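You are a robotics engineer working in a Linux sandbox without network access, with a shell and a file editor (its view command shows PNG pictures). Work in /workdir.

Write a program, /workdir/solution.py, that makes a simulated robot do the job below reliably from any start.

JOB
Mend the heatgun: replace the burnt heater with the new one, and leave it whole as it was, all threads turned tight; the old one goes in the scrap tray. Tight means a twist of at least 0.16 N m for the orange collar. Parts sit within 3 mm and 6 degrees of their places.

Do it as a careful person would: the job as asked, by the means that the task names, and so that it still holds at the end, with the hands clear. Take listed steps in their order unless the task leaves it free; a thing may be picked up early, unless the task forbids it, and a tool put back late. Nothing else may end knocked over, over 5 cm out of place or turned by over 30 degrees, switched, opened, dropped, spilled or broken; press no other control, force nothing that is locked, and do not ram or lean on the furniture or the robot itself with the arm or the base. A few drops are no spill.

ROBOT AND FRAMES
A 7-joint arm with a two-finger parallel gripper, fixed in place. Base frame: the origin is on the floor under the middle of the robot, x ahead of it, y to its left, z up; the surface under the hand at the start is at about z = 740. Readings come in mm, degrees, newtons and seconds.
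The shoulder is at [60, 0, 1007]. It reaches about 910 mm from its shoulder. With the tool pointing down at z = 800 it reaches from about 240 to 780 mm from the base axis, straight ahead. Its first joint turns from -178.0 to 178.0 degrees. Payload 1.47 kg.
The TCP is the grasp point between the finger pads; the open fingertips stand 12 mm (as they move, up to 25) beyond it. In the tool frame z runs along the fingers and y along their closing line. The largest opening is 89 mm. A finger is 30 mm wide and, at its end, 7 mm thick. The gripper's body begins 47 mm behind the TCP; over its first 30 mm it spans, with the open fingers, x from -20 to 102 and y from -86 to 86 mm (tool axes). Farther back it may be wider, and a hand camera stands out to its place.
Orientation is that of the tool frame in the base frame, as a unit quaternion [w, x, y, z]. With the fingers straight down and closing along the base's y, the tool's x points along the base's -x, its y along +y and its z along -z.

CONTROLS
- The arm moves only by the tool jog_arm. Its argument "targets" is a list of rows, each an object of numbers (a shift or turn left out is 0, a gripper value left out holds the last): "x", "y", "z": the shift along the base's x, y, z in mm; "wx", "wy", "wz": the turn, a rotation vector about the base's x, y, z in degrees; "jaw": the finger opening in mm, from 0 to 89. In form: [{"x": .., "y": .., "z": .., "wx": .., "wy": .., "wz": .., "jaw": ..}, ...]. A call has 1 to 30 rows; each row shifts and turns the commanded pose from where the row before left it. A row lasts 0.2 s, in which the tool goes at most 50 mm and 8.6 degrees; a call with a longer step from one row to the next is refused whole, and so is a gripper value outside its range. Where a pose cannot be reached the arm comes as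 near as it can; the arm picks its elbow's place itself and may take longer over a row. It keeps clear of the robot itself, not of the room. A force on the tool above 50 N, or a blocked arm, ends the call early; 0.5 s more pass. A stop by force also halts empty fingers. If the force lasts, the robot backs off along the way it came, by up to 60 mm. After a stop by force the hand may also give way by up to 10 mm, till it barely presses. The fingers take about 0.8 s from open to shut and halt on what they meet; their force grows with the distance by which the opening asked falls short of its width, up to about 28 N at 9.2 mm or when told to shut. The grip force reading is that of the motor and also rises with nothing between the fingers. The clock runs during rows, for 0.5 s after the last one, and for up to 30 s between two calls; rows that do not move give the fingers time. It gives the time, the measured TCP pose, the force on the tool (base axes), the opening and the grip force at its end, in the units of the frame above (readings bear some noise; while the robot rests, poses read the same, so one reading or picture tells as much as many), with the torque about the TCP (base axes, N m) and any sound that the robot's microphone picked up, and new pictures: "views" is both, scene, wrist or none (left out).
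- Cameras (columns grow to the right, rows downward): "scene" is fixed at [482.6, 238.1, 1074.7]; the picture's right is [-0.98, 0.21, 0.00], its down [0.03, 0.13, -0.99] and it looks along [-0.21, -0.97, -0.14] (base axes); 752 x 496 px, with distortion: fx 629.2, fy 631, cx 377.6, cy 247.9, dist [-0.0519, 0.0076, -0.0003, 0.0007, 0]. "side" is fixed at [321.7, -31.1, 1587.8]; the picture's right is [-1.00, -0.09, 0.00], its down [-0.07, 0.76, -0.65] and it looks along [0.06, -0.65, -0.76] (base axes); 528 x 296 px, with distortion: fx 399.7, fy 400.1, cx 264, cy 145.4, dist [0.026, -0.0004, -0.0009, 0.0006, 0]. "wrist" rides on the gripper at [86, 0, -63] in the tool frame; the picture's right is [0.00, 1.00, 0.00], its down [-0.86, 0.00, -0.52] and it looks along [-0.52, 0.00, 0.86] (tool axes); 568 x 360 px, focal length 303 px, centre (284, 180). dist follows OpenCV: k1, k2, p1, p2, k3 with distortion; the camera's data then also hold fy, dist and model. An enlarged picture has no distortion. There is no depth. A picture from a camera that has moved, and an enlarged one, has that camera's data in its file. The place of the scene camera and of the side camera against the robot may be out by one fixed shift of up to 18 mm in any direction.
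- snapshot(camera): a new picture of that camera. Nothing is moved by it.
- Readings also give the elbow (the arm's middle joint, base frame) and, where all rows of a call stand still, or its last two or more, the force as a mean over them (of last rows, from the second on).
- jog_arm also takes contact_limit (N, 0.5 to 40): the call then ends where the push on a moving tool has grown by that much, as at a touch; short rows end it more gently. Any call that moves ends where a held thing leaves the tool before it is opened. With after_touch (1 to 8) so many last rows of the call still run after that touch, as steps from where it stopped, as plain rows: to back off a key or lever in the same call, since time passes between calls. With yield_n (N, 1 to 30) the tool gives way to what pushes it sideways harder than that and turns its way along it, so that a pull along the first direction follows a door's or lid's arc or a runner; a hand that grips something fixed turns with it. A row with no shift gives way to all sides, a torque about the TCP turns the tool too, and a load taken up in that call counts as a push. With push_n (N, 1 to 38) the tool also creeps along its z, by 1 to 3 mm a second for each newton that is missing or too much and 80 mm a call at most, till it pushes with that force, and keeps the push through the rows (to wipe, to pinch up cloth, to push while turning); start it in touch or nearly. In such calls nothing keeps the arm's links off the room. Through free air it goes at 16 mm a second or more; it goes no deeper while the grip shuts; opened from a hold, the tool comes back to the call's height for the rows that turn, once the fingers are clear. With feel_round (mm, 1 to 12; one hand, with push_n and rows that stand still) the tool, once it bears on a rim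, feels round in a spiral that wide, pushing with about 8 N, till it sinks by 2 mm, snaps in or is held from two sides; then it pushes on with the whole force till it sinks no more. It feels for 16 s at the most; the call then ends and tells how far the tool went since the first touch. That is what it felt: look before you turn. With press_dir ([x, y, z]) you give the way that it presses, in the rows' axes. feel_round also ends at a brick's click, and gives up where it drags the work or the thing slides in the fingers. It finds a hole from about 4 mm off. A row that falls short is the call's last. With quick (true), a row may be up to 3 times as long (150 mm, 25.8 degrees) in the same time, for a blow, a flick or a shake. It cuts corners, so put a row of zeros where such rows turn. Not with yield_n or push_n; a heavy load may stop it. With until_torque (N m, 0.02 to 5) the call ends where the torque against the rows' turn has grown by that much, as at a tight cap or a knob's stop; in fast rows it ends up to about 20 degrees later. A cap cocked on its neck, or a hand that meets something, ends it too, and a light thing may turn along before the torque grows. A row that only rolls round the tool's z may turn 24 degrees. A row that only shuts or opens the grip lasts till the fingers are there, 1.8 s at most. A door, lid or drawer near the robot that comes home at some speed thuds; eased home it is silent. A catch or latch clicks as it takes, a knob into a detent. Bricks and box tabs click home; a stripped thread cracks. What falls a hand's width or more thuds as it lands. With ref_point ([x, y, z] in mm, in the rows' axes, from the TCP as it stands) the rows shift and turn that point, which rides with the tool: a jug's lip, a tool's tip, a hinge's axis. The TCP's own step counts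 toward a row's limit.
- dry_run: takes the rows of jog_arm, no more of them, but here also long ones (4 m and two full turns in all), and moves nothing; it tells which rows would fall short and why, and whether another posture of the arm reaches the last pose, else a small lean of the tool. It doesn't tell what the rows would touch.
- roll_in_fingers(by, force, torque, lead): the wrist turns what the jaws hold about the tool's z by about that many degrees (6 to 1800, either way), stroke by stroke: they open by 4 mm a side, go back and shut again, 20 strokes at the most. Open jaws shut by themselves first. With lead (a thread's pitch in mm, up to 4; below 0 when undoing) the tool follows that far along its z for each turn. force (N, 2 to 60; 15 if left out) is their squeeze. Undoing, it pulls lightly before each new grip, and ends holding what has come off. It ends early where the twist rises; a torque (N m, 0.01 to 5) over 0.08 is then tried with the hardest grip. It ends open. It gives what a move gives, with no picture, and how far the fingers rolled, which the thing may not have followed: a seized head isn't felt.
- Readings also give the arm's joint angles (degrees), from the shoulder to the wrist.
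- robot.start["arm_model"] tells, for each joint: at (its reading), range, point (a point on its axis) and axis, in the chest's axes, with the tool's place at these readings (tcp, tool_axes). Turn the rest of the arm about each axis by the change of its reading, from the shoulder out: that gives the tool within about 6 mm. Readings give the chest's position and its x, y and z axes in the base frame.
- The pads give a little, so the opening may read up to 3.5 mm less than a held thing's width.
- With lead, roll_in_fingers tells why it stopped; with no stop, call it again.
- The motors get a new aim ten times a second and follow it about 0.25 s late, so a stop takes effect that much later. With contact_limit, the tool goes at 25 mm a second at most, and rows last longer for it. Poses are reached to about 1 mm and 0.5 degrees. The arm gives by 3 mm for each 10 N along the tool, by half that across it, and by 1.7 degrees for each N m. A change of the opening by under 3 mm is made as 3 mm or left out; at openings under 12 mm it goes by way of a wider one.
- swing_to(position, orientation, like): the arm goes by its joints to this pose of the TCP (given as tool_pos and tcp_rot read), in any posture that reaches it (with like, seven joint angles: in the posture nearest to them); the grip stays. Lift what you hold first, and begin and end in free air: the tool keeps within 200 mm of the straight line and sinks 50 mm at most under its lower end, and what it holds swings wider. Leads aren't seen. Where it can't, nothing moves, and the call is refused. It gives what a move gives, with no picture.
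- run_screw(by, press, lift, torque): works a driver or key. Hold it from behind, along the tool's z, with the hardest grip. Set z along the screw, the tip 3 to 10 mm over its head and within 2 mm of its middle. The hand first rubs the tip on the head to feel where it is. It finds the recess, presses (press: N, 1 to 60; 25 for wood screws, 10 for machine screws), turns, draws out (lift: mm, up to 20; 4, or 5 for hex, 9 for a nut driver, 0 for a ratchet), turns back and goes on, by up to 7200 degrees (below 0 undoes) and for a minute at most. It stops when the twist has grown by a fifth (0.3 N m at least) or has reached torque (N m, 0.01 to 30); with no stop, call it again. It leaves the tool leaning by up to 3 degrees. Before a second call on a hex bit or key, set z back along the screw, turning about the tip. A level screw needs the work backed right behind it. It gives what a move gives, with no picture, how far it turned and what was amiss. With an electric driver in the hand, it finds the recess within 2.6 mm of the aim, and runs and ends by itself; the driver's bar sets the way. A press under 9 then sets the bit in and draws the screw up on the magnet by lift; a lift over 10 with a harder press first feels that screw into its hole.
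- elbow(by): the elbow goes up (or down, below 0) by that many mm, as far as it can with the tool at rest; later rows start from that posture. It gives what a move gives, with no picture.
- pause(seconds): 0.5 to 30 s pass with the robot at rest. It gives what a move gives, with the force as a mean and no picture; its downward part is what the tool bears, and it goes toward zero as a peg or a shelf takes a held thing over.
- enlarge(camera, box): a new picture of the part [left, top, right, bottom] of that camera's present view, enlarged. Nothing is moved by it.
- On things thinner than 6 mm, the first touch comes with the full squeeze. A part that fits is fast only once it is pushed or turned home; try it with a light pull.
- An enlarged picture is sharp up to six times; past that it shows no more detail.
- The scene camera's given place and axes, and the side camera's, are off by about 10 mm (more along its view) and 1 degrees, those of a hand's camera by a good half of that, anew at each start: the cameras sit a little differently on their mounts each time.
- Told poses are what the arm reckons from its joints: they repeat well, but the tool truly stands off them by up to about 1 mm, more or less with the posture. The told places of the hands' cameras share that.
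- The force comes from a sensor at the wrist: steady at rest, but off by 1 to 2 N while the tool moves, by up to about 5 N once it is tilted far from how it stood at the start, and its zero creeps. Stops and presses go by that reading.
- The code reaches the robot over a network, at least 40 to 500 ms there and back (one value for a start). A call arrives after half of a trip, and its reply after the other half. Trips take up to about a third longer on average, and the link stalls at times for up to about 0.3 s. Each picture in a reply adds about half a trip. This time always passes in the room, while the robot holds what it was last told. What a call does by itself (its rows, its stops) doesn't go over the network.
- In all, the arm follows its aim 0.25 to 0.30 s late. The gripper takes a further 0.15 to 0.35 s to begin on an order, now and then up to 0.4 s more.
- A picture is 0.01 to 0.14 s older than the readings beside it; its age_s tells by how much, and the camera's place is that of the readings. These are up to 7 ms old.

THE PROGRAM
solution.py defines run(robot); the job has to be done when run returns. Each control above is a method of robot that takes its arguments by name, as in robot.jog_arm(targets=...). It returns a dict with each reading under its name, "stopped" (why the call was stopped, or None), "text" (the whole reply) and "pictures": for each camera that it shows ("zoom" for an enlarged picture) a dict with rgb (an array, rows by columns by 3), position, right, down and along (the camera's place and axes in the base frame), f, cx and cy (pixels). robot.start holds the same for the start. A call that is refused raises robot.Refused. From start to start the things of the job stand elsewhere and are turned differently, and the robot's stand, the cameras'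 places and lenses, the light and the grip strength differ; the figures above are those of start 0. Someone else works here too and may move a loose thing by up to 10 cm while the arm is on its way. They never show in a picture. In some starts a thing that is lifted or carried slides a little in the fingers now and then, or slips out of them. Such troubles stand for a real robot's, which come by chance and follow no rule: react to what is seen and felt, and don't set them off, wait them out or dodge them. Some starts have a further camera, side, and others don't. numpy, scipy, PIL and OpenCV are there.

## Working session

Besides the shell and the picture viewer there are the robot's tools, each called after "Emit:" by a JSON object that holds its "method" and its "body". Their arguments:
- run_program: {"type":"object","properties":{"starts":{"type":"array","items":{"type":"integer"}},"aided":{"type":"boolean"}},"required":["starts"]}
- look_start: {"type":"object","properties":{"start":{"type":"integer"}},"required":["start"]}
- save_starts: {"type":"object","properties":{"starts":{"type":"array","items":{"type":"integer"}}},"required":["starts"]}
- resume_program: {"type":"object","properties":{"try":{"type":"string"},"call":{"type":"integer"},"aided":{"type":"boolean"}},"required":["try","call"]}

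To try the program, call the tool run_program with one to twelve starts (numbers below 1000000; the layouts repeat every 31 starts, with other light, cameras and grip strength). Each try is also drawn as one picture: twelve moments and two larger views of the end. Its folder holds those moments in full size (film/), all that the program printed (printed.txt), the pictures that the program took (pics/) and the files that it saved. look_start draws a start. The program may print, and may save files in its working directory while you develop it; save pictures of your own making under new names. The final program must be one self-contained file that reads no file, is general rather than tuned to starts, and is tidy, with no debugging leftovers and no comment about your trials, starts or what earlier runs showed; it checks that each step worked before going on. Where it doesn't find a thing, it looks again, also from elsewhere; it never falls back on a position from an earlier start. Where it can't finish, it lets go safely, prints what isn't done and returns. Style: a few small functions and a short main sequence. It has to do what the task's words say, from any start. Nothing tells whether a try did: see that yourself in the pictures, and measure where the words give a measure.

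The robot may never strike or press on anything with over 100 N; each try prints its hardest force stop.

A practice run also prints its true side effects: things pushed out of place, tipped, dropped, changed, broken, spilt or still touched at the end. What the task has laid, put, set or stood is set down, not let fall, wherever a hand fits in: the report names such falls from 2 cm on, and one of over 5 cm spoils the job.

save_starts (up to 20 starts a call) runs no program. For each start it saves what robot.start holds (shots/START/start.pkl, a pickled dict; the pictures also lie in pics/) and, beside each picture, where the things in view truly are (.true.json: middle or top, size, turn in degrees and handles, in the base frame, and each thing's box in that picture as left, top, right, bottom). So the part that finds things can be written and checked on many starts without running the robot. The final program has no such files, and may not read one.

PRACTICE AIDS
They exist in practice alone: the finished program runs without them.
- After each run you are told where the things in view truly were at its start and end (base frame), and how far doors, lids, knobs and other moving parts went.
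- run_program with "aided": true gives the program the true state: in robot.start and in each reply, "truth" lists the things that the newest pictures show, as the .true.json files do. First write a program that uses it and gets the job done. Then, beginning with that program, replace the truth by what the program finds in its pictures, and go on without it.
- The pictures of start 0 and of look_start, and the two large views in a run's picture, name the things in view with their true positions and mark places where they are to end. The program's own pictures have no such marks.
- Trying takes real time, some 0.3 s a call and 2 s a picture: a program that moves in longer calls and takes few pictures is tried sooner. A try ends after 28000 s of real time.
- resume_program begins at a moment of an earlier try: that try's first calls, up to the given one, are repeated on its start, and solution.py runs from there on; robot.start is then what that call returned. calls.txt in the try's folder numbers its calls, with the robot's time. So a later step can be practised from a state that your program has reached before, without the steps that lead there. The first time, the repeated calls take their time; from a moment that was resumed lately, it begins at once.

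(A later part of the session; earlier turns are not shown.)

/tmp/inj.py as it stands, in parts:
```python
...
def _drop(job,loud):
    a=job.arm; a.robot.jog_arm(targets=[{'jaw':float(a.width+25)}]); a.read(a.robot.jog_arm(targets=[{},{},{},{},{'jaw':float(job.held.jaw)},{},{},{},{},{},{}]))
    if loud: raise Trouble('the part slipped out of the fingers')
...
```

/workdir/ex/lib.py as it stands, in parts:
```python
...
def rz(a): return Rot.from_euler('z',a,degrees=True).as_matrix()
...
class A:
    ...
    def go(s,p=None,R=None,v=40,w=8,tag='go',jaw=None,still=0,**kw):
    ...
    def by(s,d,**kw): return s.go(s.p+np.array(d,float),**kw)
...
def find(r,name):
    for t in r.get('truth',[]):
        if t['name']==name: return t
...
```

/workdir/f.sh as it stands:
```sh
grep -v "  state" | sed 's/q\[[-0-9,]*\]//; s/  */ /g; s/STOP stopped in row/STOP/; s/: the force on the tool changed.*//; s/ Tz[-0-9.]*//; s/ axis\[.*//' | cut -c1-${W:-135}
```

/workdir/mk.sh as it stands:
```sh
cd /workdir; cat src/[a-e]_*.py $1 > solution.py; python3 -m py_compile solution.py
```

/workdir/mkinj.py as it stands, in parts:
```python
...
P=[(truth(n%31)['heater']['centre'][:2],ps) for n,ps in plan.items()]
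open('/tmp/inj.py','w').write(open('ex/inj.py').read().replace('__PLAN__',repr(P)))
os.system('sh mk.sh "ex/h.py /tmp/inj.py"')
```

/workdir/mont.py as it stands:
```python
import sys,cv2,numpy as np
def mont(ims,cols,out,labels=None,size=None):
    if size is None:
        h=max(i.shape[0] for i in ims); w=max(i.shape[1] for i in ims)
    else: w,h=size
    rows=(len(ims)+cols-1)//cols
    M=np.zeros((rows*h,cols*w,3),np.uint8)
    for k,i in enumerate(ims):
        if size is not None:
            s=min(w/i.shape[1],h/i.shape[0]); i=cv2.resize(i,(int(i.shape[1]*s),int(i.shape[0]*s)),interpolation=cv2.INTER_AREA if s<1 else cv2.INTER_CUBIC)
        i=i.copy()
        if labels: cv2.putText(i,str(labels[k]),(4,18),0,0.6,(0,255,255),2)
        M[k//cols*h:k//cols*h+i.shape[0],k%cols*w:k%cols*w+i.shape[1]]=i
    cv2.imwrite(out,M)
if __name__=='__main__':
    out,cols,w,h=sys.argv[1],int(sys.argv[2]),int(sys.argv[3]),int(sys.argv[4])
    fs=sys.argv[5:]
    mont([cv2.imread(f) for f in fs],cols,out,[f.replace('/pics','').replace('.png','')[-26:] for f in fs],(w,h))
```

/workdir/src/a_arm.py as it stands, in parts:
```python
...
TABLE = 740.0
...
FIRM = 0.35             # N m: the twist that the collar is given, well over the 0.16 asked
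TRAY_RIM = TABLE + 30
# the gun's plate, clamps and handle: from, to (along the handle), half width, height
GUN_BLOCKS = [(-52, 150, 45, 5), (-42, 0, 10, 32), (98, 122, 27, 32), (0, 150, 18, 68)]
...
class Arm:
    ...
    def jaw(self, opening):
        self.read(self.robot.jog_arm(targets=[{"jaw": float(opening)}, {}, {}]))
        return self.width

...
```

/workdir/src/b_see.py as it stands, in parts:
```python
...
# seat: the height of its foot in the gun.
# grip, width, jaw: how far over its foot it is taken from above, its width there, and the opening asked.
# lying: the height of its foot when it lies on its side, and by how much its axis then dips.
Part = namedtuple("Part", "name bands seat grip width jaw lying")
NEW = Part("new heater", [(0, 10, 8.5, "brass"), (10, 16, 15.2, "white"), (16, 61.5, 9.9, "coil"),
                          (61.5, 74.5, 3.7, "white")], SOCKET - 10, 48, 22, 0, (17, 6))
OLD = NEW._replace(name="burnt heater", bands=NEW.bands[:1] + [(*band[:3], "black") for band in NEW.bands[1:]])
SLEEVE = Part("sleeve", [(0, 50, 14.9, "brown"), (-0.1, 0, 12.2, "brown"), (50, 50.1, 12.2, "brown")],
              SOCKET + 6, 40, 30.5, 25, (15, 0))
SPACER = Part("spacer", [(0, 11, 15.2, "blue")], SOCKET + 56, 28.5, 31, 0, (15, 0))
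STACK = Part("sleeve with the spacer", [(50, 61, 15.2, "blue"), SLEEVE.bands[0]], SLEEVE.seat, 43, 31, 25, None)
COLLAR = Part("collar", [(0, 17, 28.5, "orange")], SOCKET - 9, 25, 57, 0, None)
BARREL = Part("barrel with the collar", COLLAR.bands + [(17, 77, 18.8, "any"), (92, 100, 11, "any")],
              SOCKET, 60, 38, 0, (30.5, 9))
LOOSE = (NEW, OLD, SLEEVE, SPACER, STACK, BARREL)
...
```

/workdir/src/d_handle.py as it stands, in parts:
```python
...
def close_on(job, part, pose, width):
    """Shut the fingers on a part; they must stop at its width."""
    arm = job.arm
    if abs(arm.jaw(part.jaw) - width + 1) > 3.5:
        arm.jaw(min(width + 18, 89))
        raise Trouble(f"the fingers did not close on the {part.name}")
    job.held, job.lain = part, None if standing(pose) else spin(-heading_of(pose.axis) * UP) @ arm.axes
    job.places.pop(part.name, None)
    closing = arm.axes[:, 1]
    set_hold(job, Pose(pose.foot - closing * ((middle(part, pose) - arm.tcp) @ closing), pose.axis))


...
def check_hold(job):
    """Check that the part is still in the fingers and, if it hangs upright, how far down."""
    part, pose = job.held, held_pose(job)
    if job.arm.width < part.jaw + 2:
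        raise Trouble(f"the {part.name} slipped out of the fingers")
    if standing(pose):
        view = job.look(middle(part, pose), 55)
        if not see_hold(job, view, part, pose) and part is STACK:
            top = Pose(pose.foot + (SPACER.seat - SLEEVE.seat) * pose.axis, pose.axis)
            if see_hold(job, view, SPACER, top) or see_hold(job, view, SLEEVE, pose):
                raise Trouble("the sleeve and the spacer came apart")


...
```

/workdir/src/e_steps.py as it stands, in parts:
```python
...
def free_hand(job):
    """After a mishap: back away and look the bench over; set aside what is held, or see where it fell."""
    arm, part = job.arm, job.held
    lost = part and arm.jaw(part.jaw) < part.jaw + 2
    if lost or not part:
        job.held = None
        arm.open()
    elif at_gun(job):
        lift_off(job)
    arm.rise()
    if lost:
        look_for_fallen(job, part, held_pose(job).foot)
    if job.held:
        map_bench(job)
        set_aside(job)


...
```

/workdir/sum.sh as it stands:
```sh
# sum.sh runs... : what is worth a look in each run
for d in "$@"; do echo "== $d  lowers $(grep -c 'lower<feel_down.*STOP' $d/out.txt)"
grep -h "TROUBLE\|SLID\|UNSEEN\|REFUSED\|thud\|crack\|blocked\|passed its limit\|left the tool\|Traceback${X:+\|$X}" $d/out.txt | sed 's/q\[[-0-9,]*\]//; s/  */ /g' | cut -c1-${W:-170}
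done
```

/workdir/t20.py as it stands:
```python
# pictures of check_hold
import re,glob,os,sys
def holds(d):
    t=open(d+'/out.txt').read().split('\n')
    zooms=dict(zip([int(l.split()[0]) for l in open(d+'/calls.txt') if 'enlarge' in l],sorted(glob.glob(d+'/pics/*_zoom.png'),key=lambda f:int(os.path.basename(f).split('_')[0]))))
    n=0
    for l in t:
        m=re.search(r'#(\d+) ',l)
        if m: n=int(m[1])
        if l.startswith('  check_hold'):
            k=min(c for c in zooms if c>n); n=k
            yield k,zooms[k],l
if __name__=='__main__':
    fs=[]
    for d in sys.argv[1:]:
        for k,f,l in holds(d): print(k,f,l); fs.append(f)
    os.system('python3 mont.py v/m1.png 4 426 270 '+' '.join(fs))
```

Emit:
{"method": "resume_program", "body": {"try": "034_start1024", "call": 163, "aided": true}}

```text
start 1024: the program ran to its end; ended at 313 s after 7 calls; force stops 0; side effects: none; picture: runs/036_start1024/film.png
truly, at the start (base frame, mm): steel barrel middle [380.0, -578.0, 878.0], turned -135.0 degrees; heater middle [260.0, -794.0, 753.0], turned 26.0 degrees; orange collar middle [380.0, -578.0, 829.0], turned -135.0 degrees; gun scrap top [168.0, -625.0, 744.0], turned -144.0 degrees; scrap tray middle [168.0, -625.0, 755.0], turned -144.0 degrees
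truly, at the end (base frame, mm): brown sleeve middle [380.0, -579.0, 859.0], turned -136.0 degrees; blue spacer middle [380.0, -579.0, 890.0], turned -136.0 degrees; steel barrel middle [470.0, -381.0, 790.0], turned -117.0 degrees; heater middle [260.0, -794.0, 753.0], turned 26.0 degrees; orange collar middle [470.0, -380.0, 749.0], turned -78.0 degrees; burnt heater middle [380.0, -579.0, 856.0], turned -135.0 degrees; gun scrap top [168.0, -625.0, 744.0], turned -144.0 degrees; leaflet middle [601.0, -681.0, 873.0], turned -152.0 degrees; scrap tray middle [168.0, -625.0, 755.0], turned -144.0 degrees
start t 292.9 p [ 379.5 -578.9  877.9] dp [0. 0. 0.] F [-0.5, 0.4, 0.4] T [-0.06, -0.07, 0.01] w 30.7 16.4 q [-59, 35, -3, 86, 2, 49, -2]  
jaw t 294.2 p [ 379.5 -578.9  877.9] dp [0. 0. 0.] F [-0.3, 0.2, 0.5] T [-0.03, -0.03, 0.0] w 30.7 27.0 q [-59, 35, -3, 86, 2, 49, -2]  
go t 297.1 p [ 379.5 -578.9  877.9] dp [0. 0. 0.] F [-0.2, 0.5, 0.4] T [-0.06, -0.04, 0.0] w 30.7 26.9 q [-59, 35, -3, 86, 2, 49, -2]  
go t 299.6 p [ 379.8 -579.   963.1] dp [ 0.3 -0.1  0.2] F [-0.4, 0.4, 0.2] T [-0.06, -0.07, 0.01] w 30.7 27.3 q [-59, 31, -4, 78, 2, 62, -1]  
brown sleeve [380.0, -579.0, 944.0] [31.0, 31.0, 50.0] {'yaw': -135.0, 'tilt': 0, 'foot_top_z': [919.0, 969.0]}
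blue spacer [380.0, -579.0, 975.0] [31.0, 31.0, 11.0] {'yaw': -135.0, 'tilt': 0, 'foot_top_z': [969.0, 980.0]}
steel barrel [470.0, -381.0, 790.0] [44.0, 44.0, 100.0] {'yaw': -117.0, 'tilt': 0, 'foot_top_z': [740.0, 840.0]}
heater [260.0, -794.0, 753.0] [31.0, 31.0, 75.0] {'yaw': 26.0, 'tilt': 96, 'foot_top_z': [734.0, 772.0]}
orange collar [470.0, -380.0, 749.0] [58.0, 58.0, 19.0] {'yaw': -78.0, 'tilt': 0, 'foot_top_z': [740.0, 759.0]}
burnt heater [380.0, -579.0, 856.0] [31.0, 31.0, 75.0] {'yaw': -135.0, 'tilt': 0, 'foot_top_z': [818.0, 893.0]}
gun scrap None [144.0, 104.0] {'top': [168.0, -625.0, 744.0], 'yaw': -144.0}
leaflet [601.0, -681.0, 873.0] [420.0, 193.0, 265.0] {'yaw': -152.0, 'tilt': 0, 'foot_top_z': [740.0, 1005.0]}
scrap tray [168.0, -625.0, 755.0] [150.0, 110.0, 30.0] {'yaw': -144.0, 'tilt': 0, 'foot_top_z': [740.0, 770.0]}
go t 305.7 p [ 379.8 -579.   962.6] dp [ 0.3 -0.1 -0.3] F [-0.4, 0.2, 0.3] T [-0.03, -0.07, 0.01] w 30.7 27.1 q [-59, 31, -3, 78, 2, 61, -1]  
go t 309.8 p [ 380.3 -578.4  878.5] dp [ 0.8  0.5 -0.4] F [-0.5, 0.3, 0.3] T [-0.05, -0.09, 0.02] w 30.7 26.6 q [-58, 35, -4, 86, 3, 50, -2]  
jaw t 311.5 p [ 379.9 -578.7  878.5] dp [ 0.4  0.2 -0.4] F [-0.7, 0.3, 0.6] T [-0.04, -0.11, 0.02] w 49.7 0.0 q [-58, 35, -4, 86, 3, 50, -2]  
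go t 312.8 p [ 379.6 -578.1  978.3] dp [ 0.1  0.8 -0.6] F [-0.9, 0.4, 0.8] T [-0.05, -0.14, 0.02] w 49.7 0.1 q [-58, 31, -4, 76, 3, 64, -2]
```

```bash
cd /workdir && grep -n "\.jaw\b[^(]" src/*.py | cut -c1-150; python3 - <<'E'
import sys; sys.path.insert(0,'/workdir'); from ed import *
sub('b_see.py','# grip, width, jaw: how far over its foot it is taken from above, its width there, and the opening asked.','# grip, width: how far over its foot it is taken from above, and its width there.')
sub('b_see.py','"name bands seat grip width jaw lying"','"name bands seat grip width lying"')
sub('b_see.py','48, 22, 0, (17, 6)','48, 22, (17, 6)')
sub('b_see.py','40, 30.5, 25, (15, 0)','40, 30.5, (15, 0)')
sub('b_see.py','28.5, 31, 0, (15, 0)','28.5, 31, (15, 0)')
sub('b_see.py','43, 31, 25, None','43, 31, None')
sub('b_see.py','25, 57, 0, None','25, 57, None')
sub('b_see.py','60, 38, 0, (30.5, 9)','60, 38, (30.5, 9)')
sub('d_handle.py','arm.jaw(part.jaw) - width','arm.jaw(0) - width')
sub('d_handle.py','if job.arm.width < part.jaw + 2:','if job.arm.width < EMPTY:')
sub('e_steps.py','arm.jaw(part.jaw) < part.jaw + 2','arm.jaw(0) < EMPTY')
sub('a_arm.py','TRAY_RIM = TABLE + 30\n','EMPTY = 4               # shut fingers that read less than this hold nothing\nTRAY_RIM = TABLE + 30\n')
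sub('ex/inj.py',"{'jaw':float(job.held.jaw)}","{'jaw':0.}")
E
sh mk.sh ex/h.py
```

```text
src/d_handle.py:17:    if abs(arm.jaw(part.jaw) - width + 1) > 3.5:
src/d_handle.py:53:    if job.arm.width < part.jaw + 2:
src/e_steps.py:243:    lost = part and arm.jaw(part.jaw) < part.jaw + 2
```

Emit:
{"method": "run_program", "body": {"starts": [3101,3107,3113,3119,3125,3131,3137,3143,3149,3156,3175,3187]}}

```text
start 3101: the program ran to its end; ended at 696 s after 431 calls; force stops 0; side effects: none; picture: runs/037_start3101/film.png
truly, at the start (base frame, mm): steel barrel middle [380.0, -578.0, 878.0], turned -135.0 degrees; heater middle [260.0, -794.0, 753.0], turned 26.0 degrees; orange collar middle [380.0, -578.0, 829.0], turned -135.0 degrees; gun scrap top [168.0, -625.0, 744.0], turned -144.0 degrees
truly, at the end (base frame, mm): steel barrel middle [381.0, -579.0, 878.0], turned -135.0 degrees; heater middle [380.0, -578.0, 856.0], turned 98.0 degrees; orange collar middle [380.0, -578.0, 829.0], turned -51.0 degrees; burnt heater middle [170.0, -613.0, 757.0], turned -171.0 degrees; gun scrap top [168.0, -625.0, 744.0], turned -144.0 degrees; scrap tray middle [168.0, -625.0, 755.0], turned -144.0 degrees; leaflet middle [601.0, -681.0, 873.0], turned -152.0 degrees
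The collar is tight: 0.84 N m.
The heatgun is mended.

start 3107: the program ran to its end; ended at 823 s after 494 calls; force stops 0; side effects: none; picture: runs/037_start3107/film.png
truly, at the start (base frame, mm): steel barrel middle [508.0, 451.0, 878.0], turned -45.0 degrees; heater middle [704.0, 417.0, 753.0], turned 173.0 degrees; orange collar middle [508.0, 451.0, 829.0], turned -45.0 degrees; gun scrap top [648.0, 228.0, 744.0], turned -22.0 degrees
truly, at the end (base frame, mm): steel barrel middle [507.0, 451.0, 878.0], turned -49.0 degrees; heater middle [507.0, 451.0, 856.0], turned -151.0 degrees; orange collar middle [508.0, 451.0, 829.0], turned -53.0 degrees; burnt heater middle [650.0, 234.0, 757.0], turned -52.0 degrees; gun scrap top [648.0, 228.0, 744.0], turned -22.0 degrees; scrap tray middle [648.0, 228.0, 755.0], turned -22.0 degrees
Trouble: the part slipped out of the fingers.
The collar is tight: 0.64 N m.
The heatgun is mended.

start 3113: the program ran to its end; ended at 706 s after 432 calls; force stops 0; side effects: none; picture: runs/037_start3113/film.png
truly, at the start (base frame, mm): steel barrel middle [140.0, 628.0, 878.0], turned 0.0 degrees; heater middle [255.0, 559.0, 753.0], turned -175.0 degrees; orange collar middle [140.0, 628.0, 829.0], turned 0.0 degrees; gun scrap top [450.0, 597.0, 744.0], turned -36.0 degrees
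truly, at the end (base frame, mm): steel barrel middle [141.0, 628.0, 878.0], turned 3.0 degrees; heater middle [140.0, 628.0, 856.0], turned -72.0 degrees; orange collar middle [140.0, 628.0, 829.0], turned 89.0 degrees; burnt heater middle [445.0, 592.0, 757.0], turned -37.0 degrees; gun scrap top [451.0, 597.0, 744.0], turned -36.0 degrees; scrap tray middle [451.0, 597.0, 755.0], turned -36.0 degrees
The collar is tight: 0.56 N m.
The heatgun is mended.

start 3119: the program ran to its end; ended at 662 s after 416 calls; force stops 0; side effects: none; picture: runs/037_start3119/film.png
truly, at the start (base frame, mm): steel barrel middle [90.0, 628.0, 878.0], turned 0.0 degrees; heater middle [363.0, 596.0, 753.0], turned -36.0 degrees; orange collar middle [90.0, 628.0, 829.0], turned 0.0 degrees; gun scrap top [181.0, 756.0, 744.0], turned -25.0 degrees
truly, at the end (base frame, mm): steel barrel middle [91.0, 628.0, 878.0], turned 1.0 degrees; heater middle [90.0, 628.0, 856.0], turned -92.0 degrees; orange collar middle [90.0, 628.0, 829.0], turned 95.0 degrees; burnt heater middle [189.0, 750.0, 757.0], turned -8.0 degrees; gun scrap top [181.0, 757.0, 744.0], turned -25.0 degrees; scrap tray middle [181.0, 757.0, 755.0], turned -25.0 degrees
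The collar is tight: 0.95 N m.
The heatgun is mended.

start 3125: the program ran to its end; ended at 814 s after 483 calls; force stops 0; side effects: none; picture: runs/037_start3125/film.png
truly, at the start (base frame, mm): steel barrel middle [190.0, 628.0, 878.0], turned 0.0 degrees; heater middle [303.0, 504.0, 753.0], turned 139.0 degrees; orange collar middle [190.0, 628.0, 829.0], turned 0.0 degrees; gun scrap top [499.0, 697.0, 744.0], turned 27.0 degrees
truly, at the end (base frame, mm): steel barrel middle [190.0, 628.0, 878.0], turned 0.0 degrees; heater middle [190.0, 628.0, 856.0], turned -91.0 degrees; orange collar middle [190.0, 628.0, 829.0], turned 28.0 degrees; burnt heater middle [500.0, 688.0, 757.0], turned -40.0 degrees; gun scrap top [499.0, 698.0, 744.0], turned 27.0 degrees; leaflet middle [161.0, 848.0, 873.0], turned -9.0 degrees
Trouble: the new heater does not enter the socket.
The collar is tight: 0.48 N m.
The heatgun is mended.

start 3131: the program ran to its end; ended at 696 s after 422 calls; force stops 0; side effects: none; picture: runs/037_start3131/film.png
truly, at the start (base frame, mm): steel barrel middle [380.0, -508.0, 878.0], turned -135.0 degrees; heater middle [323.0, -722.0, 753.0], turned -21.0 degrees; orange collar middle [380.0, -508.0, 829.0], turned -135.0 degrees; gun scrap top [120.0, -673.0, 744.0], turned 126.0 degrees
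truly, at the end (base frame, mm): steel barrel middle [380.0, -508.0, 878.0], turned -137.0 degrees; heater middle [380.0, -508.0, 856.0], turned 147.0 degrees; orange collar middle [380.0, -508.0, 829.0], turned -40.0 degrees; burnt heater middle [124.0, -676.0, 757.0], turned -173.0 degrees; gun scrap top [120.0, -673.0, 744.0], turned 126.0 degrees; scrap tray middle [120.0, -673.0, 755.0], turned 126.0 degrees
The collar is tight: 0.65 N m.
The heatgun is mended.

start 3137: the program ran to its end; ended at 714 s after 477 calls; force stops 0; side effects: none; picture: runs/037_start3137/film.png
truly, at the start (base frame, mm): steel barrel middle [90.0, 628.0, 878.0], turned 0.0 degrees; heater middle [330.0, 649.0, 753.0], turned -129.0 degrees; orange collar middle [90.0, 628.0, 829.0], turned 0.0 degrees; gun scrap top [259.0, 471.0, 744.0], turned 29.0 degrees
truly, at the end (base frame, mm): steel barrel middle [89.0, 628.0, 878.0], turned 6.0 degrees; heater middle [90.0, 629.0, 856.0], turned -100.0 degrees; orange collar middle [90.0, 628.0, 829.0], turned -24.0 degrees; burnt heater middle [260.0, 473.0, 757.0], turned 8.0 degrees; gun scrap top [259.0, 471.0, 744.0], turned 29.0 degrees; scrap tray middle [259.0, 471.0, 755.0], turned 29.0 degrees; leaflet middle [99.0, 878.0, 873.0], turned -11.0 degrees
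The collar is tight: 0.78 N m.
The heatgun is mended.

start 3143: the program ran to its end; ended at 762 s after 442 calls; force stops 0; side effects: none; picture: runs/037_start3143/film.png
truly, at the start (base frame, mm): steel barrel middle [90.0, 628.0, 878.0], turned 0.0 degrees; heater middle [382.0, 739.0, 753.0], turned 158.0 degrees; orange collar middle [90.0, 628.0, 829.0], turned 0.0 degrees; gun scrap top [337.0, 556.0, 744.0], turned -19.0 degrees; scrap tray middle [337.0, 556.0, 755.0], turned -19.0 degrees
truly, at the end (base frame, mm): steel barrel middle [90.0, 628.0, 878.0], turned -2.0 degrees; heater middle [90.0, 628.0, 856.0], turned -120.0 degrees; orange collar middle [90.0, 628.0, 829.0], turned 83.0 degrees; burnt heater middle [341.0, 558.0, 757.0], turned -26.0 degrees; gun scrap top [338.0, 557.0, 744.0], turned -19.0 degrees; scrap tray middle [338.0, 557.0, 755.0], turned -19.0 degrees; leaflet middle [79.0, 838.0, 873.0], turned -4.0 degrees
The collar is tight: 0.41 N m.
The heatgun is mended.

start 3149: the program ran to its end; ended at 889 s after 436 calls; force stops 0; side effects: none; picture: runs/037_start3149/film.png
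truly, at the start (base frame, mm): steel barrel middle [628.0, -190.0, 878.0], turned -90.0 degrees; heater middle [522.0, -238.0, 753.0], turned -25.0 degrees; orange collar middle [628.0, -190.0, 829.0], turned -90.0 degrees; gun scrap top [500.0, -465.0, 744.0], turned -75.0 degrees; scrap tray middle [500.0, -465.0, 755.0], turned -75.0 degrees
truly, at the end (base frame, mm): steel barrel middle [628.0, -190.0, 878.0], turned -90.0 degrees; heater middle [628.0, -190.0, 856.0], turned 148.0 degrees; orange collar middle [628.0, -190.0, 829.0], turned 17.0 degrees; burnt heater middle [492.0, -464.0, 757.0], turned -108.0 degrees; gun scrap top [500.0, -465.0, 744.0], turned -75.0 degrees; leaflet middle [881.0, -136.0, 873.0], turned -99.0 degrees; scrap tray middle [500.0, -465.0, 755.0], turned -75.0 degrees
The collar is tight: 0.75 N m.
The heatgun is mended.

start 3156: the program ran to its end; ended at 817 s after 430 calls; force stops 0; side effects: none; picture: runs/037_start3156/film.png
truly, at the start (base frame, mm): steel barrel middle [190.0, 628.0, 878.0], turned 0.0 degrees; heater middle [303.0, 504.0, 753.0], turned 139.0 degrees; orange collar middle [190.0, 628.0, 829.0], turned 0.0 degrees; gun scrap top [499.0, 697.0, 744.0], turned 27.0 degrees; leaflet middle [161.0, 848.0, 873.0], turned -9.0 degrees
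truly, at the end (base frame, mm): steel barrel middle [190.0, 628.0, 878.0], turned 1.0 degrees; heater middle [190.0, 628.0, 856.0], turned -114.0 degrees; orange collar middle [190.0, 628.0, 829.0], turned 89.0 degrees; burnt heater middle [492.0, 689.0, 757.0], turned -48.0 degrees; gun scrap top [499.0, 697.0, 744.0], turned 27.0 degrees; leaflet middle [161.0, 848.0, 873.0], turned -9.0 degrees
The collar is tight: 0.92 N m.
The heatgun is mended.

start 3175: the program ran to its end; ended at 716 s after 432 calls; force stops 0; side effects: none; picture: runs/037_start3175/film.png
truly, at the start (base frame, mm): steel barrel middle [140.0, 628.0, 878.0], turned 0.0 degrees; heater middle [255.0, 559.0, 753.0], turned -175.0 degrees; orange collar middle [140.0, 628.0, 829.0], turned 0.0 degrees; gun scrap top [450.0, 597.0, 744.0], turned -36.0 degrees
truly, at the end (base frame, mm): steel barrel middle [141.0, 629.0, 878.0], turned 3.0 degrees; heater middle [140.0, 628.0, 856.0], turned -124.0 degrees; orange collar middle [140.0, 628.0, 829.0], turned 97.0 degrees; burnt heater middle [440.0, 595.0, 757.0], turned -37.0 degrees; gun scrap top [451.0, 597.0, 744.0], turned -36.0 degrees; scrap tray middle [451.0, 597.0, 755.0], turned -36.0 degrees
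The collar is tight: 0.37 N m.
The heatgun is mended.

start 3187: the program ran to its end; ended at 697 s after 422 calls; force stops 0; side effects: none; picture: runs/037_start3187/film.png
truly, at the start (base frame, mm): steel barrel middle [190.0, 628.0, 878.0], turned 0.0 degrees; heater middle [303.0, 504.0, 753.0], turned 139.0 degrees; orange collar middle [190.0, 628.0, 829.0], turned 0.0 degrees; gun scrap top [499.0, 697.0, 744.0], turned 27.0 degrees
truly, at the end (base frame, mm): steel barrel middle [190.0, 629.0, 878.0], turned 2.0 degrees; heater middle [190.0, 628.0, 856.0], turned -111.0 degrees; orange collar middle [190.0, 628.0, 829.0], turned 93.0 degrees; burnt heater middle [501.0, 698.0, 757.0], turned -6.0 degrees; gun scrap top [499.0, 697.0, 744.0], turned 27.0 degrees; leaflet middle [161.0, 848.0, 873.0], turned -9.0 degrees
The collar is tight: 0.70 N m.
The heatgun is mended.
```

```bash
cd /workdir; sh sum.sh runs/037* | grep -v REFUSED; grep -h see_hold runs/037*/out.txt | awk '{n=""; for(i=2;i<=NF;i++){if($i=="True"||$i=="UNSEEN"){print n,$(i+1); break}; n=n" "$i}}' | sort | awk '{k=$0; sub(/ [0-9.]*$/,"",k); if(!(k in m)){m[k]=$NF}; c[k]++} END{for(k in m) print k,"min",m[k],c[k]}'; for s in 3107 3125; do echo == $s; grep -B12 -A8 TROUBLE runs/037_start$s/out.txt | sed 's/q\[[-0-9,]*\]//; s/  */ /g; s/ axis\[.*//; s/STOP stopped in row/STOP/' | cut -c1-170; done
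```

```text
== runs/037_start3101  lowers 2
== runs/037_start3107  lowers 12
 #255 441s rise<travel p[394.3 316. 835.7] F[ 0.1 0.4 -0.8] Tz0.05 w0.0 STOP stopped in row 5: the held thing left the tool; the commanded pose is now the measured one 
TROUBLE Trouble the part slipped out of the fingers
== runs/037_start3113  lowers 2
== runs/037_start3119  lowers 2
== runs/037_start3125  lowers 2
TROUBLE Trouble the new heater does not enter the socket
== runs/037_start3131  lowers 2
== runs/037_start3137  lowers 10
== runs/037_start3143  lowers 2
== runs/037_start3149  lowers 2
== runs/037_start3156  lowers 2
== runs/037_start3175  lowers 2
== runs/037_start3187  lowers 2
 check_hold SLID 9 barrel with the collar 
 barrel with the collar min 0.39 27
 new heater min 0.40 26
 burnt heater min 0.45 1
 sleeve with the spacer min 0.42 24
== 3107
 #246 426s travel<overlook p[ 362.7 305.7 1051.1] F[ 0.1 0.3 -0.4] Tz0.00 w37.6 
 fit039 #248 resting_pose new heater s0.49 foot[335.4 297.4 757. ] moved[0.4 0.2 0. ] turn2.3
 fit040 #248 resting_pose burnt heater s0.03 foot[334.9 300.5 757. ] moved[0.2 2.5 0. ] turn1.6
 choose 2 ('0.4', array([379.5, 311.5, 771.6]), 'head -27 lean -28', (40, 22))
 #249 429s swing<cross p[ 395.5 316. 1015.6] F[ 0.2 0.5 -0.4] Tz0.04 w37.6 
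 #250 432s travel<pick_up p[395.8 316.2 839.7] F[ 0.4 0.6 -0.4] Tz0.04 w88.4 
 fit041 #251 look_again new heater s0.33 foot[335.2 296.6 757. ] moved[-0.2 -0.8 0. ] turn0.4
 #252 434s pick_up<fetch p[395.2 316. 839.8] F[ 0.2 0.3 -0.3] Tz0.03 w40.5 
 #253 438s pick_up<fetch p[378.8 310.3 771. ] F[ 0.3 0.5 -0.2] Tz0.04 w40.5 
 #254 440s jaw<close_on p[379.1 310.5 771.4] F[ 0.2 0.5 -0.3] Tz0.05 w21.9 
 choose 7 ('0.0', array([494.1, 438. , 872.3]), 'head -0 lean 68', (37.9, Pose(foot=array([507.6, 451.6, 828. ]), axis=array([0., 0., 1.]))))
 #255 441s rise<travel p[394.3 316. 835.7] F[ 0.1 0.4 -0.8] Tz0.05 w0.0 STOP 5: the held thing left the tool; the commanded pose is now the measured one 
TROUBLE Trouble the part slipped out of the fingers
 #256 443s jaw<free_hand p[394.1 316. 835.4] F[ 0.1 0.3 -0.7] Tz0.03 w0.0 
 #257 444s jaw<open p[394.1 316. 835.4] F[ 0.2 0.4 -0.7] Tz0.04 w16.0 
 #258 446s rise<free_hand p[410.1 321.5 903.7] F[ 0.2 0.4 -0.4] Tz0.04 w16.0 
 #259 448s rise<free_hand p[ 410.2 321. 1015.5] F[ 0.2 0.5 -0.5] Tz0.05 w16.0 
 #260 450s swing<cross p[ 368.4 308.5 1130.4] F[-0.1 0.1 -0.5] Tz0.00 w16.0 
 #261 450s travel<overlook p[ 368.6 308.9 1130.3] F[ 0.1 0.1 -0.5] Tz0.00 w16.0 
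 fit042 #263 resting_pose new heater s0.49 foot[355. 316.7 757. ] moved[ 0.2 -0.5 0. ] turn4.2
 fit043 #263 resting_pose burnt heater s0.00 foot[354.8 319. 757. ] moved[0. 0. 0.] turn0.0
== 3125
 see_hold new heater True 0.53 [0. 0. 0.]
 check_hold new heater 
 #264 438s settle<plug_in p[186.8 610.2 880.9] F[-0.5 -0.4 0. ] Tz-0.05 w21.8 
 #265 439s settle<plug_in p[187. 610.5 878.1] F[-0.6 -0.6 -0.1] Tz-0.06 w21.8 
 #266 440s settle<plug_in p[187.7 609.4 877.6] F[-0.2 -0.4 -0.3] Tz-0.01 w21.8 
 #267 442s lower<plug_in p[187.9 609.4 872.2] F[ 0.6 -1.7 -1. ] Tz-0.06 w21.8 STOP 5: the force on the tool changed by as much as was asked; the commanded pose now lies o
 #268 442s press<plug_in p[186.2 609.9 873.1] F[-1.4 -1.6 3.4] Tz-0.01 w21.8 
 #269 443s press<plug_in p[186.1 609.8 873. ] F[-0.8 -1.5 4.8] Tz-0.01 w21.8 
 #270 444s press<plug_in p[186.1 609.9 873. ] F[-0.7 -3.8 7.8] Tz0.00 w21.8 
 #271 445s press<plug_in p[186. 609.6 872.8] F[-0.3 -2.4 9.9] Tz-0.02 w21.8 
 #272 446s press<plug_in p[186. 609.5 872.7] F[-0.5 -3.5 12.6] Tz-0.02 w21.8 
 #273 447s press<plug_in p[185.7 609.4 873.2] F[ 0.7 -0.6 1.1] Tz-0.05 w21.8 
TROUBLE Trouble the new heater does not enter the socket
 #274 448s jaw<free_hand p[185.7 609.4 873.2] F[ 1.4 -0.8 0.5] Tz-0.06 w21.8 
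 #275 449s lift_off<free_hand p[184.7 609.5 875.1] F[-0.4 -0.4 -0.3] Tz-0.06 w21.8 
 #276 450s lift_off<free_hand p[185.3 609.5 877.3] F[-0.4 -0.4 -0.4] Tz-0.05 w21.8 
 #277 451s lift_off<free_hand p[185.3 609.4 879.4] F[-0.4 -0.4 -0.4] Tz-0.05 w21.8 
 #278 452s lift_off<free_hand p[185.5 609.4 881. ] F[-0.3 -0.5 -0.6] Tz-0.03 w21.8 
 #279 453s lift_off<free_hand p[185.3 609.5 883.2] F[-0.4 -0.5 -0.4] Tz-0.04 w21.8 
 #280 454s lift_off<free_hand p[185.3 609.5 885.5] F[-0.3 -0.4 -0.4] Tz-0.03 w21.8 
 #281 455s lift_off<free_hand p[185.4 609.5 887.4] F[-0.2 -0.4 -0.6] Tz-0.02 w21.8 
```

```bash
cd /workdir && for s in 3107 3137; do echo == $s; awk '/STEP put the sleeve/{f=1} /STEP tighten/{f=0} f' runs/037_start$s/out.txt | grep "feel_down.*STOP\|outermost (\|see_hold\|choose 7\|bring<over\|lower<feel.*w3[0-9.]* q[^ ]* *$" | sed 's/q\[[-0-9,]*\]//; s/  */ /g; s/ axis\[.*//; s/STOP stopped in row/STOP/; s/: the force.*//; s/lower<feel_down//' | cut -c1-120; done; python3 t20.py runs/037_start3125 runs/037_start3107 | cut -c1-90 >/dev/null
```

```text
== 3107
 outermost ('new heater', array([ 0.2, 0.2, -10. ]))
 choose 7 ('0.0', array([507.5, 451.5, 909.1]), 'head 0 lean 10', (46.8, Pose(foot=array([507.8, 451.8, 866. ]), axis=ar
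 see_hold sleeve with the spacer True 0.51 [0. 0. 0.]
 #344 566s bring<over_gun p[507.7 451.7 957.8] F[ 0.1 0.5 -0.6] Tz0.00 w30.8 
 #345 569s  p[507.2 451.3 918.8] F[-0.2 0.3 -0.7] Tz0.00 w30.8 
 #346 570s  p[507.7 451.9 909.2] F[-0.1 0.2 -0.7] Tz0.01 w30.8 
 #350 575s  p[507.7 451.9 886.6] F[-0.2 0.2 -0.5] Tz0.00 w30.8 
 #351 577s  p[507.5 452.1 877.4] F[-0.3 0.2 0.5] Tz0.00 w30.8 STOP 9
 outermost ('sleeve with the spacer', array([0.5, 0.8, 6. ]))
 choose 7 ('0.0', array([508.4, 452.7, 926. ]), 'head 0 lean 10', (53.6, Pose(foot=array([508. , 452.4, 866. ]), axis=ar
 see_hold barrel with the collar True 0.50 [0. 0. 0.]
 #373 609s bring<over_gun p[508.4 453.2 975. ] F[-0.2 0.2 -0.7] Tz0.00 w37.6 
 #374 611s  p[508.2 453. 935.8] F[ 0. 0.3 -0.7] Tz0.00 w37.6 
 #375 613s  p[508.1 452.7 926.2] F[-0.1 0.2 -0.9] Tz0.00 w37.6 
 #378 616s  p[508.3 452.8 925.3] F[-0.2 -0.1 -0.2] Tz0.00 w37.6 STOP 3
 #383 621s  p[506.7 451.8 925.2] F[ 1. 0.2 -0.3] Tz0.01 w37.6 STOP 3
 #388 626s  p[508.9 452.8 925.4] F[-0.2 0. -0.1] Tz0.01 w37.6 STOP 3
 see_hold barrel with the collar True 0.48 [0. 0. 0.]
 #394 632s  p[507.3 453. 925.4] F[ 0.4 0.3 -0.2] Tz0.00 w37.6 STOP 4
 #399 637s  p[509. 451. 925.2] F[ 0.3 0.6 -0.1] Tz0.01 w37.6 STOP 4
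 #404 642s  p[506.1 450.2 925.2] F[ 2.3 2.6 -1. ] Tz0.01 w37.6 STOP 4
 #409 647s  p[509.8 454. 925. ] F[ 0. 0.3 -0.3] Tz0.01 w37.6 STOP 3
 #413 651s  p[508.6 454. 919.5] F[-0.2 -0.2 -1.7] Tz0.01 w37.6 STOP 4
 #418 657s  p[508.2 449.6 907.4] F[-0.3 0.7 0.8] Tz0.00 w37.6 STOP 5
 see_hold barrel with the collar True 0.47 [0. 0. 0.]
 #424 662s  p[511. 452.8 906. ] F[-0.3 0.1 -0.6] Tz0.00 w37.6 STOP 3
 #428 667s  p[505.2 452.7 898.6] F[ 1.6 0.6 -0.5] Tz0.02 w37.6 
 #429 669s  p[506.4 451.9 889.2] F[ 2.5 0.7 -0.3] Tz-0.01 w37.6 STOP 10
 outermost ('barrel with the collar', array([0., 0., 0.]))
== 3137
 outermost ('new heater', array([ -0.1, 0.2, -10. ]))
 choose 7 ('0.0', array([ 88.9, 628.3, 908.8]), 'head -0 lean 10', (46.9, Pose(foot=array([ 88.9, 628.6, 866. ]), axis=a
 see_hold sleeve with the spacer True 0.52 [0. 0. 0.]
 #336 485s bring<over_gun p[ 88.9 628.5 957.8] F[ 0.2 0.9 -0.3] Tz0.03 w30.9 
 #337 488s  p[ 88.1 628.3 918.8] F[-0.1 1.2 -0.5] Tz0.01 w30.9 
 #338 489s  p[ 88.9 628.4 908.7] F[ 0. 1. -0.5] Tz0.02 w30.9 
 #339 491s  p[ 88.8 628.6 886.9] F[ 0. 0.6 -0.6] Tz0.02 w30.9 
 #340 493s  p[ 88.9 628.3 877.1] F[-0.2 0.2 0.5] Tz0.01 w30.9 STOP 9
 outermost ('sleeve with the spacer', array([-0.5, 0.7, 6. ]))
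 choose 7 ('0.0', array([ 88.6, 629.1, 925.9]), 'head 0 lean 10', (53.5, Pose(foot=array([ 88.6, 629.1, 866. ]), axis=ar
 see_hold barrel with the collar True 0.48 [0. 0. 0.]
 #363 521s bring<over_gun p[ 88.7 629.4 974.9] F[ 0.1 1. -1.2] Tz0.01 w37.5 
 #367 526s  p[ 87.9 629.4 936.5] F[ 0.2 1. -1. ] Tz0.02 w37.5 
 #368 528s  p[ 87.9 630. 931.6] F[0.2 0.9 0.1] Tz0.03 w37.5 STOP 6
 #373 532s  p[ 88.6 627.3 925.7] F[ 0.1 0.9 -1.2] Tz0.01 w37.5 
 #376 536s  p[ 88.9 629.1 906.6] F[ 0.2 0.8 -1.6] Tz0.03 w37.5 STOP 6
 #381 540s  p[ 89.4 627.3 908.9] F[ 0. 1.3 -0.3] Tz0.01 w37.5 STOP 3
 #386 545s  p[ 89.2 631.1 909.3] F[-0.1 0.5 -0.2] Tz0.02 w37.5 STOP 3
 see_hold barrel with the collar True 0.39 [0. 0. 0.]
 #391 548s  p[ 87.7 629.2 909.4] F[ 1.2 3. -0.5] Tz0.02 w37.5 STOP 3
 #396 553s  p[ 90.5 628.6 909.4] F[-0.4 2. 0. ] Tz0.02 w37.5 STOP 3
 #401 557s  p[ 88.9 625.9 908.2] F[ 1. 3.7 -0.9] Tz0.00 w37.5 STOP 3
 #406 562s  p[ 88.9 631.4 908.6] F[ 0.4 -0.3 -1.5] Tz0.02 w37.5 STOP 3
 #410 565s  p[ 87.8 630.2 898.4] F[ 0.3 0.2 -1.1] Tz0.01 w37.5 
 #411 568s  p[ 88.1 629.6 888.6] F[ 0.7 0.7 -0.3] Tz0.02 w37.2 STOP 9
 outermost ('barrel with the collar', array([0., 0., 0.]))
```

```bash
cd /workdir && for s in 3107 3137; do grep -n REFUSED runs/037_start$s/out.txt | cut -c1-30; done; sed -n 374,378p runs/037_start3107/calls.txt; sed -n 365,368p runs/037_start3137/calls.txt;  cat > ex/p3.py <<'E'

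def run(robot):
    a=A(robot); a.show=lambda tag='':None; G=np.array([a.p[0],a.p[1],860.]); F0=np.array(a.r['wrist_force'])
    def t(tag): 
        o=[]
        for n in ('orange collar','steel barrel','blue spacer'):
            x=find(a.r,n)
            if x: o.append('%s t%s'%(np.array(x['centre'])-[round(G[0]),round(G[1]),0],x['tilt']))
        print('cmd %.1f'%a.p[2],a.mp-[round(G[0]),round(G[1]),0],a.r['wrist_force']-F0,a.r['ft_torque'][:2],*o,(a.r['stopped'] or '')[:20],a.r.get('heard') or '')
    t('')
    while a.p[2]>885 and a.r['wrist_force'][2]<15:
        a.by([0,0,-3],views='scene'); t('up')
E
cat ex/lib.py ex/p3.py > solution.py
```

```text
298:   #263 swing_to REFUSED i
374 610.9 s jog_arm
375 612.8 s jog_arm
376 613.8 s jog_arm
377 614.7 s jog_arm
378 616.0 s jog_arm
365 523.5 s jog_arm
366 525.7 s jog_arm
367 527.5 s jog_arm
368 528.3 s jog_arm
```

Emit:
{"method": "resume_program", "body": {"try": "037_start3107", "call": 377, "aided": true}}

```text
start 3107: the program ran to its end; ended at 621 s after 6 calls; force stops 0; side effects: gun barrel is still touched; gun barrel does not stay where it was left; gun collar does not stay where it was left; picture: runs/038_start3107/film.png
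truly, at the start (base frame, mm): steel barrel middle [508.0, 451.0, 878.0], turned -45.0 degrees; heater middle [704.0, 417.0, 753.0], turned 173.0 degrees; orange collar middle [508.0, 451.0, 829.0], turned -45.0 degrees; gun scrap top [648.0, 228.0, 744.0], turned -22.0 degrees
truly, at the end (base frame, mm): brown sleeve middle [509.0, 453.0, 859.0], turned -45.0 degrees; steel barrel middle [506.0, 449.0, 912.0], turned -45.0 degrees; heater middle [508.0, 452.0, 856.0], turned -151.0 degrees; orange collar middle [511.0, 455.0, 863.0], turned -41.0 degrees; burnt heater middle [650.0, 234.0, 757.0], turned -52.0 degrees; gun scrap top [648.0, 228.0, 744.0], turned -22.0 degrees; scrap tray middle [648.0, 228.0, 755.0], turned -22.0 degrees; leaflet middle [737.0, 661.0, 873.0], turned -34.0 degrees
cmd 926.4 [ -0.1  -0.1 926.4] [0. 0. 0.] [-0.03, 0.0] [  0.  -1. 867.] t0 [ -1.  -2. 916.] t0  
cmd 923.4 [  0.3   0.3 925.2] [0.  0.2 2.2] [-0.04, -0.01] [  0.  -1. 866.] t0 [ -1.  -1. 915.] t0  
cmd 920.4 [  0.1   0.3 925.1] [ 0.1 -0.7  6.6] [-0.1, 0.02] [  0.  -1. 866.] t0 [ -1.  -1. 915.] t0  
cmd 917.4 [  0.7   0.4 924.9] [-0.2 -0.9  9.4] [-0.04, -0.08] [  1.   0. 866.] t0 [  0.  -1. 915.] t0  
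cmd 914.4 [  0.1  -0.2 922.1] [-2.4 -3.3 10.3] [-0.12, 0.02] [  3.   2. 863.] t8 [ -2.  -3. 912.] t8  
cmd 911.4 [  0.3  -0.2 922.1] [-3.9 -4.2 14.5] [-0.2, 0.15] [  3.   2. 863.] t8 [ -2.  -3. 912.] t8  
cmd 908.4 [  0.4   0.  921.8] [-3.5 -4.6 17.3] [-0.18, 0.11] [  3.   3. 863.] t8 [ -2.  -3. 912.] t8
```

Emit:
{"method": "resume_program", "body": {"try": "037_start3137", "call": 366, "aided": true}}

```text
start 3137: the program ran to its end; ended at 541 s after 17 calls; force stops 0; side effects: gun barrel is still touched; picture: runs/039_start3137/film.png
truly, at the start (base frame, mm): steel barrel middle [90.0, 628.0, 878.0], turned 0.0 degrees; heater middle [330.0, 649.0, 753.0], turned -129.0 degrees; orange collar middle [90.0, 628.0, 829.0], turned 0.0 degrees; gun scrap top [259.0, 471.0, 744.0], turned 29.0 degrees
truly, at the end (base frame, mm): steel barrel middle [90.0, 633.0, 880.0], turned 28.0 degrees; heater middle [90.0, 631.0, 857.0], turned -100.0 degrees; orange collar middle [90.0, 628.0, 835.0], turned 60.0 degrees; burnt heater middle [260.0, 473.0, 757.0], turned 8.0 degrees; gun scrap top [259.0, 471.0, 744.0], turned 29.0 degrees; leaflet middle [99.0, 878.0, 873.0], turned -11.0 degrees; scrap tray middle [259.0, 471.0, 755.0], turned 29.0 degrees
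cmd 935.7 [  0.2  -0.1 935.7] [0. 0. 0.] [-0.13, -0.01] [  2.   1. 876.] t0 [  1.   0. 926.] t0  
cmd 932.7 [  0.    0.1 933.2] [ 0.4  0.1 -0.3] [-0.15, 0.05] [  2.   1. 874.] t0 [  1.   1. 923.] t0  
cmd 929.7 [  0.   -0.1 929.9] [ 0.4 -0.1 -0.1] [-0.12, 0.05] [  2.   1. 870.] t0 [  1.   0. 920.] t0  
cmd 926.7 [  0.    0.2 927. ] [ 0.2  0.  -0.3] [-0.13, 0.03] [  2.   1. 868.] t0 [  1.   1. 917.] t0  
cmd 923.7 [  0.3   0.3 923.8] [ 0.2 -0.1 -0.3] [-0.11, 0.03] [  2.   1. 864.] t0 [  1.   1. 914.] t0  
cmd 920.7 [  0.4   0.  920.8] [ 0.2  0.1 -0.4] [-0.14, 0.03] [  2.   1. 861.] t0 [  1.   0. 911.] t0  
cmd 917.7 [  0.5   0.1 917.3] [ 0.5  0.  -0.2] [-0.13, 0.07] [  2.   1. 858.] t0 [  1.   1. 907.] t0  
cmd 914.7 [  0.4   0.2 915. ] [ 0.3  0.  -0.3] [-0.12, 0.03] [  2.   1. 856.] t0 [  1.   1. 905.] t0  
cmd 911.7 [  0.   -0.1 911.7] [ 0.4 -0.2 -0.2] [-0.1, 0.04] [  2.   1. 852.] t0 [  1.   0. 902.] t0  
cmd 908.7 [ -0.2   0.2 908.7] [ 0.5  0.1 -0.3] [-0.14, 0.06] [  2.   1. 849.] t0 [  1.   0. 899.] t0  
cmd 905.7 [ -0.3   0.3 906. ] [ 0.3  0.  -0.5] [-0.12, 0.04] [  2.   1. 847.] t0 [  1.   1. 896.] t0  
cmd 902.7 [ -0.1   0.3 903.2] [ 0.7  0.4 -0.3] [-0.18, 0.1] [  2.   1. 844.] t0 [  1.   1. 893.] t0  
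cmd 899.7 [ -0.3   0.2 899.9] [ 0.4  0.1 -0.4] [-0.14, 0.04] [  2.   1. 840.] t0 [  1.   1. 890.] t0  
cmd 896.7 [ -0.1   0.5 896.8] [ 0.6  0.2 -0.3] [-0.14, 0.09] [  2.   1. 838.] t0 [  1.   1. 887.] t0  
cmd 893.7 [ -0.1   0.2 895.1] [-0.1  0.4  1.2] [-0.11, 0.1] [  1.   0. 841.] t9 [  1.   6. 890.] t9  
cmd 890.7 [  0.   -0.3 890.3] [ 0.3 -1.1  0.4] [-0.09, 0.0] [  2.  -1. 838.] t6 [  1.   6. 886.] t9  
cmd 887.7 [  0.3  -0.3 889.6] [ 0.2 -1.6  2.6] [-0.05, -0.03] [  2.  -1. 837.] t6 [  1.   6. 885.] t8  
cmd 884.7 [  0.9  -1.5 884.1] [ 1.2 -3.3  1.8] [-0.24, 0.03] [  2.  -1. 835.] t0 [  2.   4. 880.] t6
```

```bash
cd /workdir && cat > ex/p3.py <<'E'

def run(robot):
    a=A(robot); a.show=lambda tag='':None; G=np.array([a.p[0],a.p[1],860.]); F0=np.array(a.r['wrist_force']); R0=a.R
    def t(tag): 
        o=[]
        for n in ('orange collar','steel barrel','blue spacer'):
            x=find(a.r,n)
            if x: o.append('%s t%s'%(np.array(x['centre'])-[round(G[0]),round(G[1]),0],x['tilt']))
        print(tag,a.mp-[round(G[0]),round(G[1]),0],a.r['wrist_force']-F0,*o,(a.r['stopped'] or '')[:20],a.r.get('heard') or '')
    for tw in (0,4,-4,8,-8,12,-12,0,16,-16):
        a.go([G[0],G[1],938],v=5); a.go(None,rz(tw)@R0)
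        a.go([G[0],G[1],896],v=5,contact_limit=7,views='scene'); t(tw)
E
cat ex/lib.py ex/p3.py > solution.py
```

```text
(no output)
```

Emit:
{"method": "resume_program", "body": {"try": "037_start3107", "call": 377, "aided": true}}

```text
start 3107: the program ran to its end; ended at 659 s after 30 calls; force stops 0; side effects: gun barrel is still touched; picture: runs/040_start3107/film.png
truly, at the start (base frame, mm): steel barrel middle [508.0, 451.0, 878.0], turned -45.0 degrees; heater middle [704.0, 417.0, 753.0], turned 173.0 degrees; orange collar middle [508.0, 451.0, 829.0], turned -45.0 degrees; gun scrap top [648.0, 228.0, 744.0], turned -22.0 degrees
truly, at the end (base frame, mm): brown sleeve middle [508.0, 451.0, 859.0], turned -62.0 degrees; steel barrel middle [506.0, 450.0, 915.0], turned -61.0 degrees; heater middle [508.0, 451.0, 856.0], turned -151.0 degrees; orange collar middle [507.0, 450.0, 866.0], turned -57.0 degrees; burnt heater middle [650.0, 234.0, 757.0], turned -52.0 degrees; gun scrap top [648.0, 228.0, 744.0], turned -22.0 degrees; scrap tray middle [648.0, 228.0, 755.0], turned -22.0 degrees; leaflet middle [737.0, 661.0, 873.0], turned -34.0 degrees
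0 [  0.1   0.7 925.3] [-0.1  0.   1.5] [ -1.  -1. 866.] t1 [ -1.  -1. 915.] t1 stopped in row 6: th 
4 [  0.1  -0.3 925.5] [-0.2 -0.2  1.5] [ -1.  -2. 866.] t1 [ -1.  -2. 915.] t1 stopped in row 5: th 
-4 [ -0.3   0.  925.3] [0.5 0.6 1. ] [ -1.  -2. 866.] t1 [ -2.  -1. 916.] t1 stopped in row 6: th 
8 [  0.1  -0.4 925. ] [0.1 0.1 1.5] [ -1.  -2. 866.] t1 [ -1.  -2. 915.] t1 stopped in row 6: th 
-8 [ -0.1   0.  925.2] [0.4 0.5 1.1] [ -1.  -2. 866.] t2 [ -1.  -1. 916.] t2 stopped in row 6: th 
12 [ -0.2   0.  925.1] [0.1 0.  1.2] [ -1.  -2. 866.] t1 [ -1.  -2. 915.] t1 stopped in row 6: th 
-12 [ -0.4   0.1 925. ] [0.4 0.  1.3] [ -1.  -1. 866.] t1 [ -2.  -1. 915.] t1 stopped in row 6: th 
0 [  0.3  -0.2 925.2] [0.2 0.1 1.1] [  0.  -2. 866.] t1 [ -1.  -2. 915.] t1 stopped in row 6: th 
16 [  0.3   0.3 925. ] [-0.1  0.   1.1] [ -1.  -2. 866.] t1 [ -1.  -2. 915.] t1 stopped in row 6: th 
-16 [ -0.3  -0.6 924.9] [-0.1 -0.2  1.2] [ -1.  -2. 866.] t0 [ -2.  -2. 915.] t0 stopped in row 6: th
```

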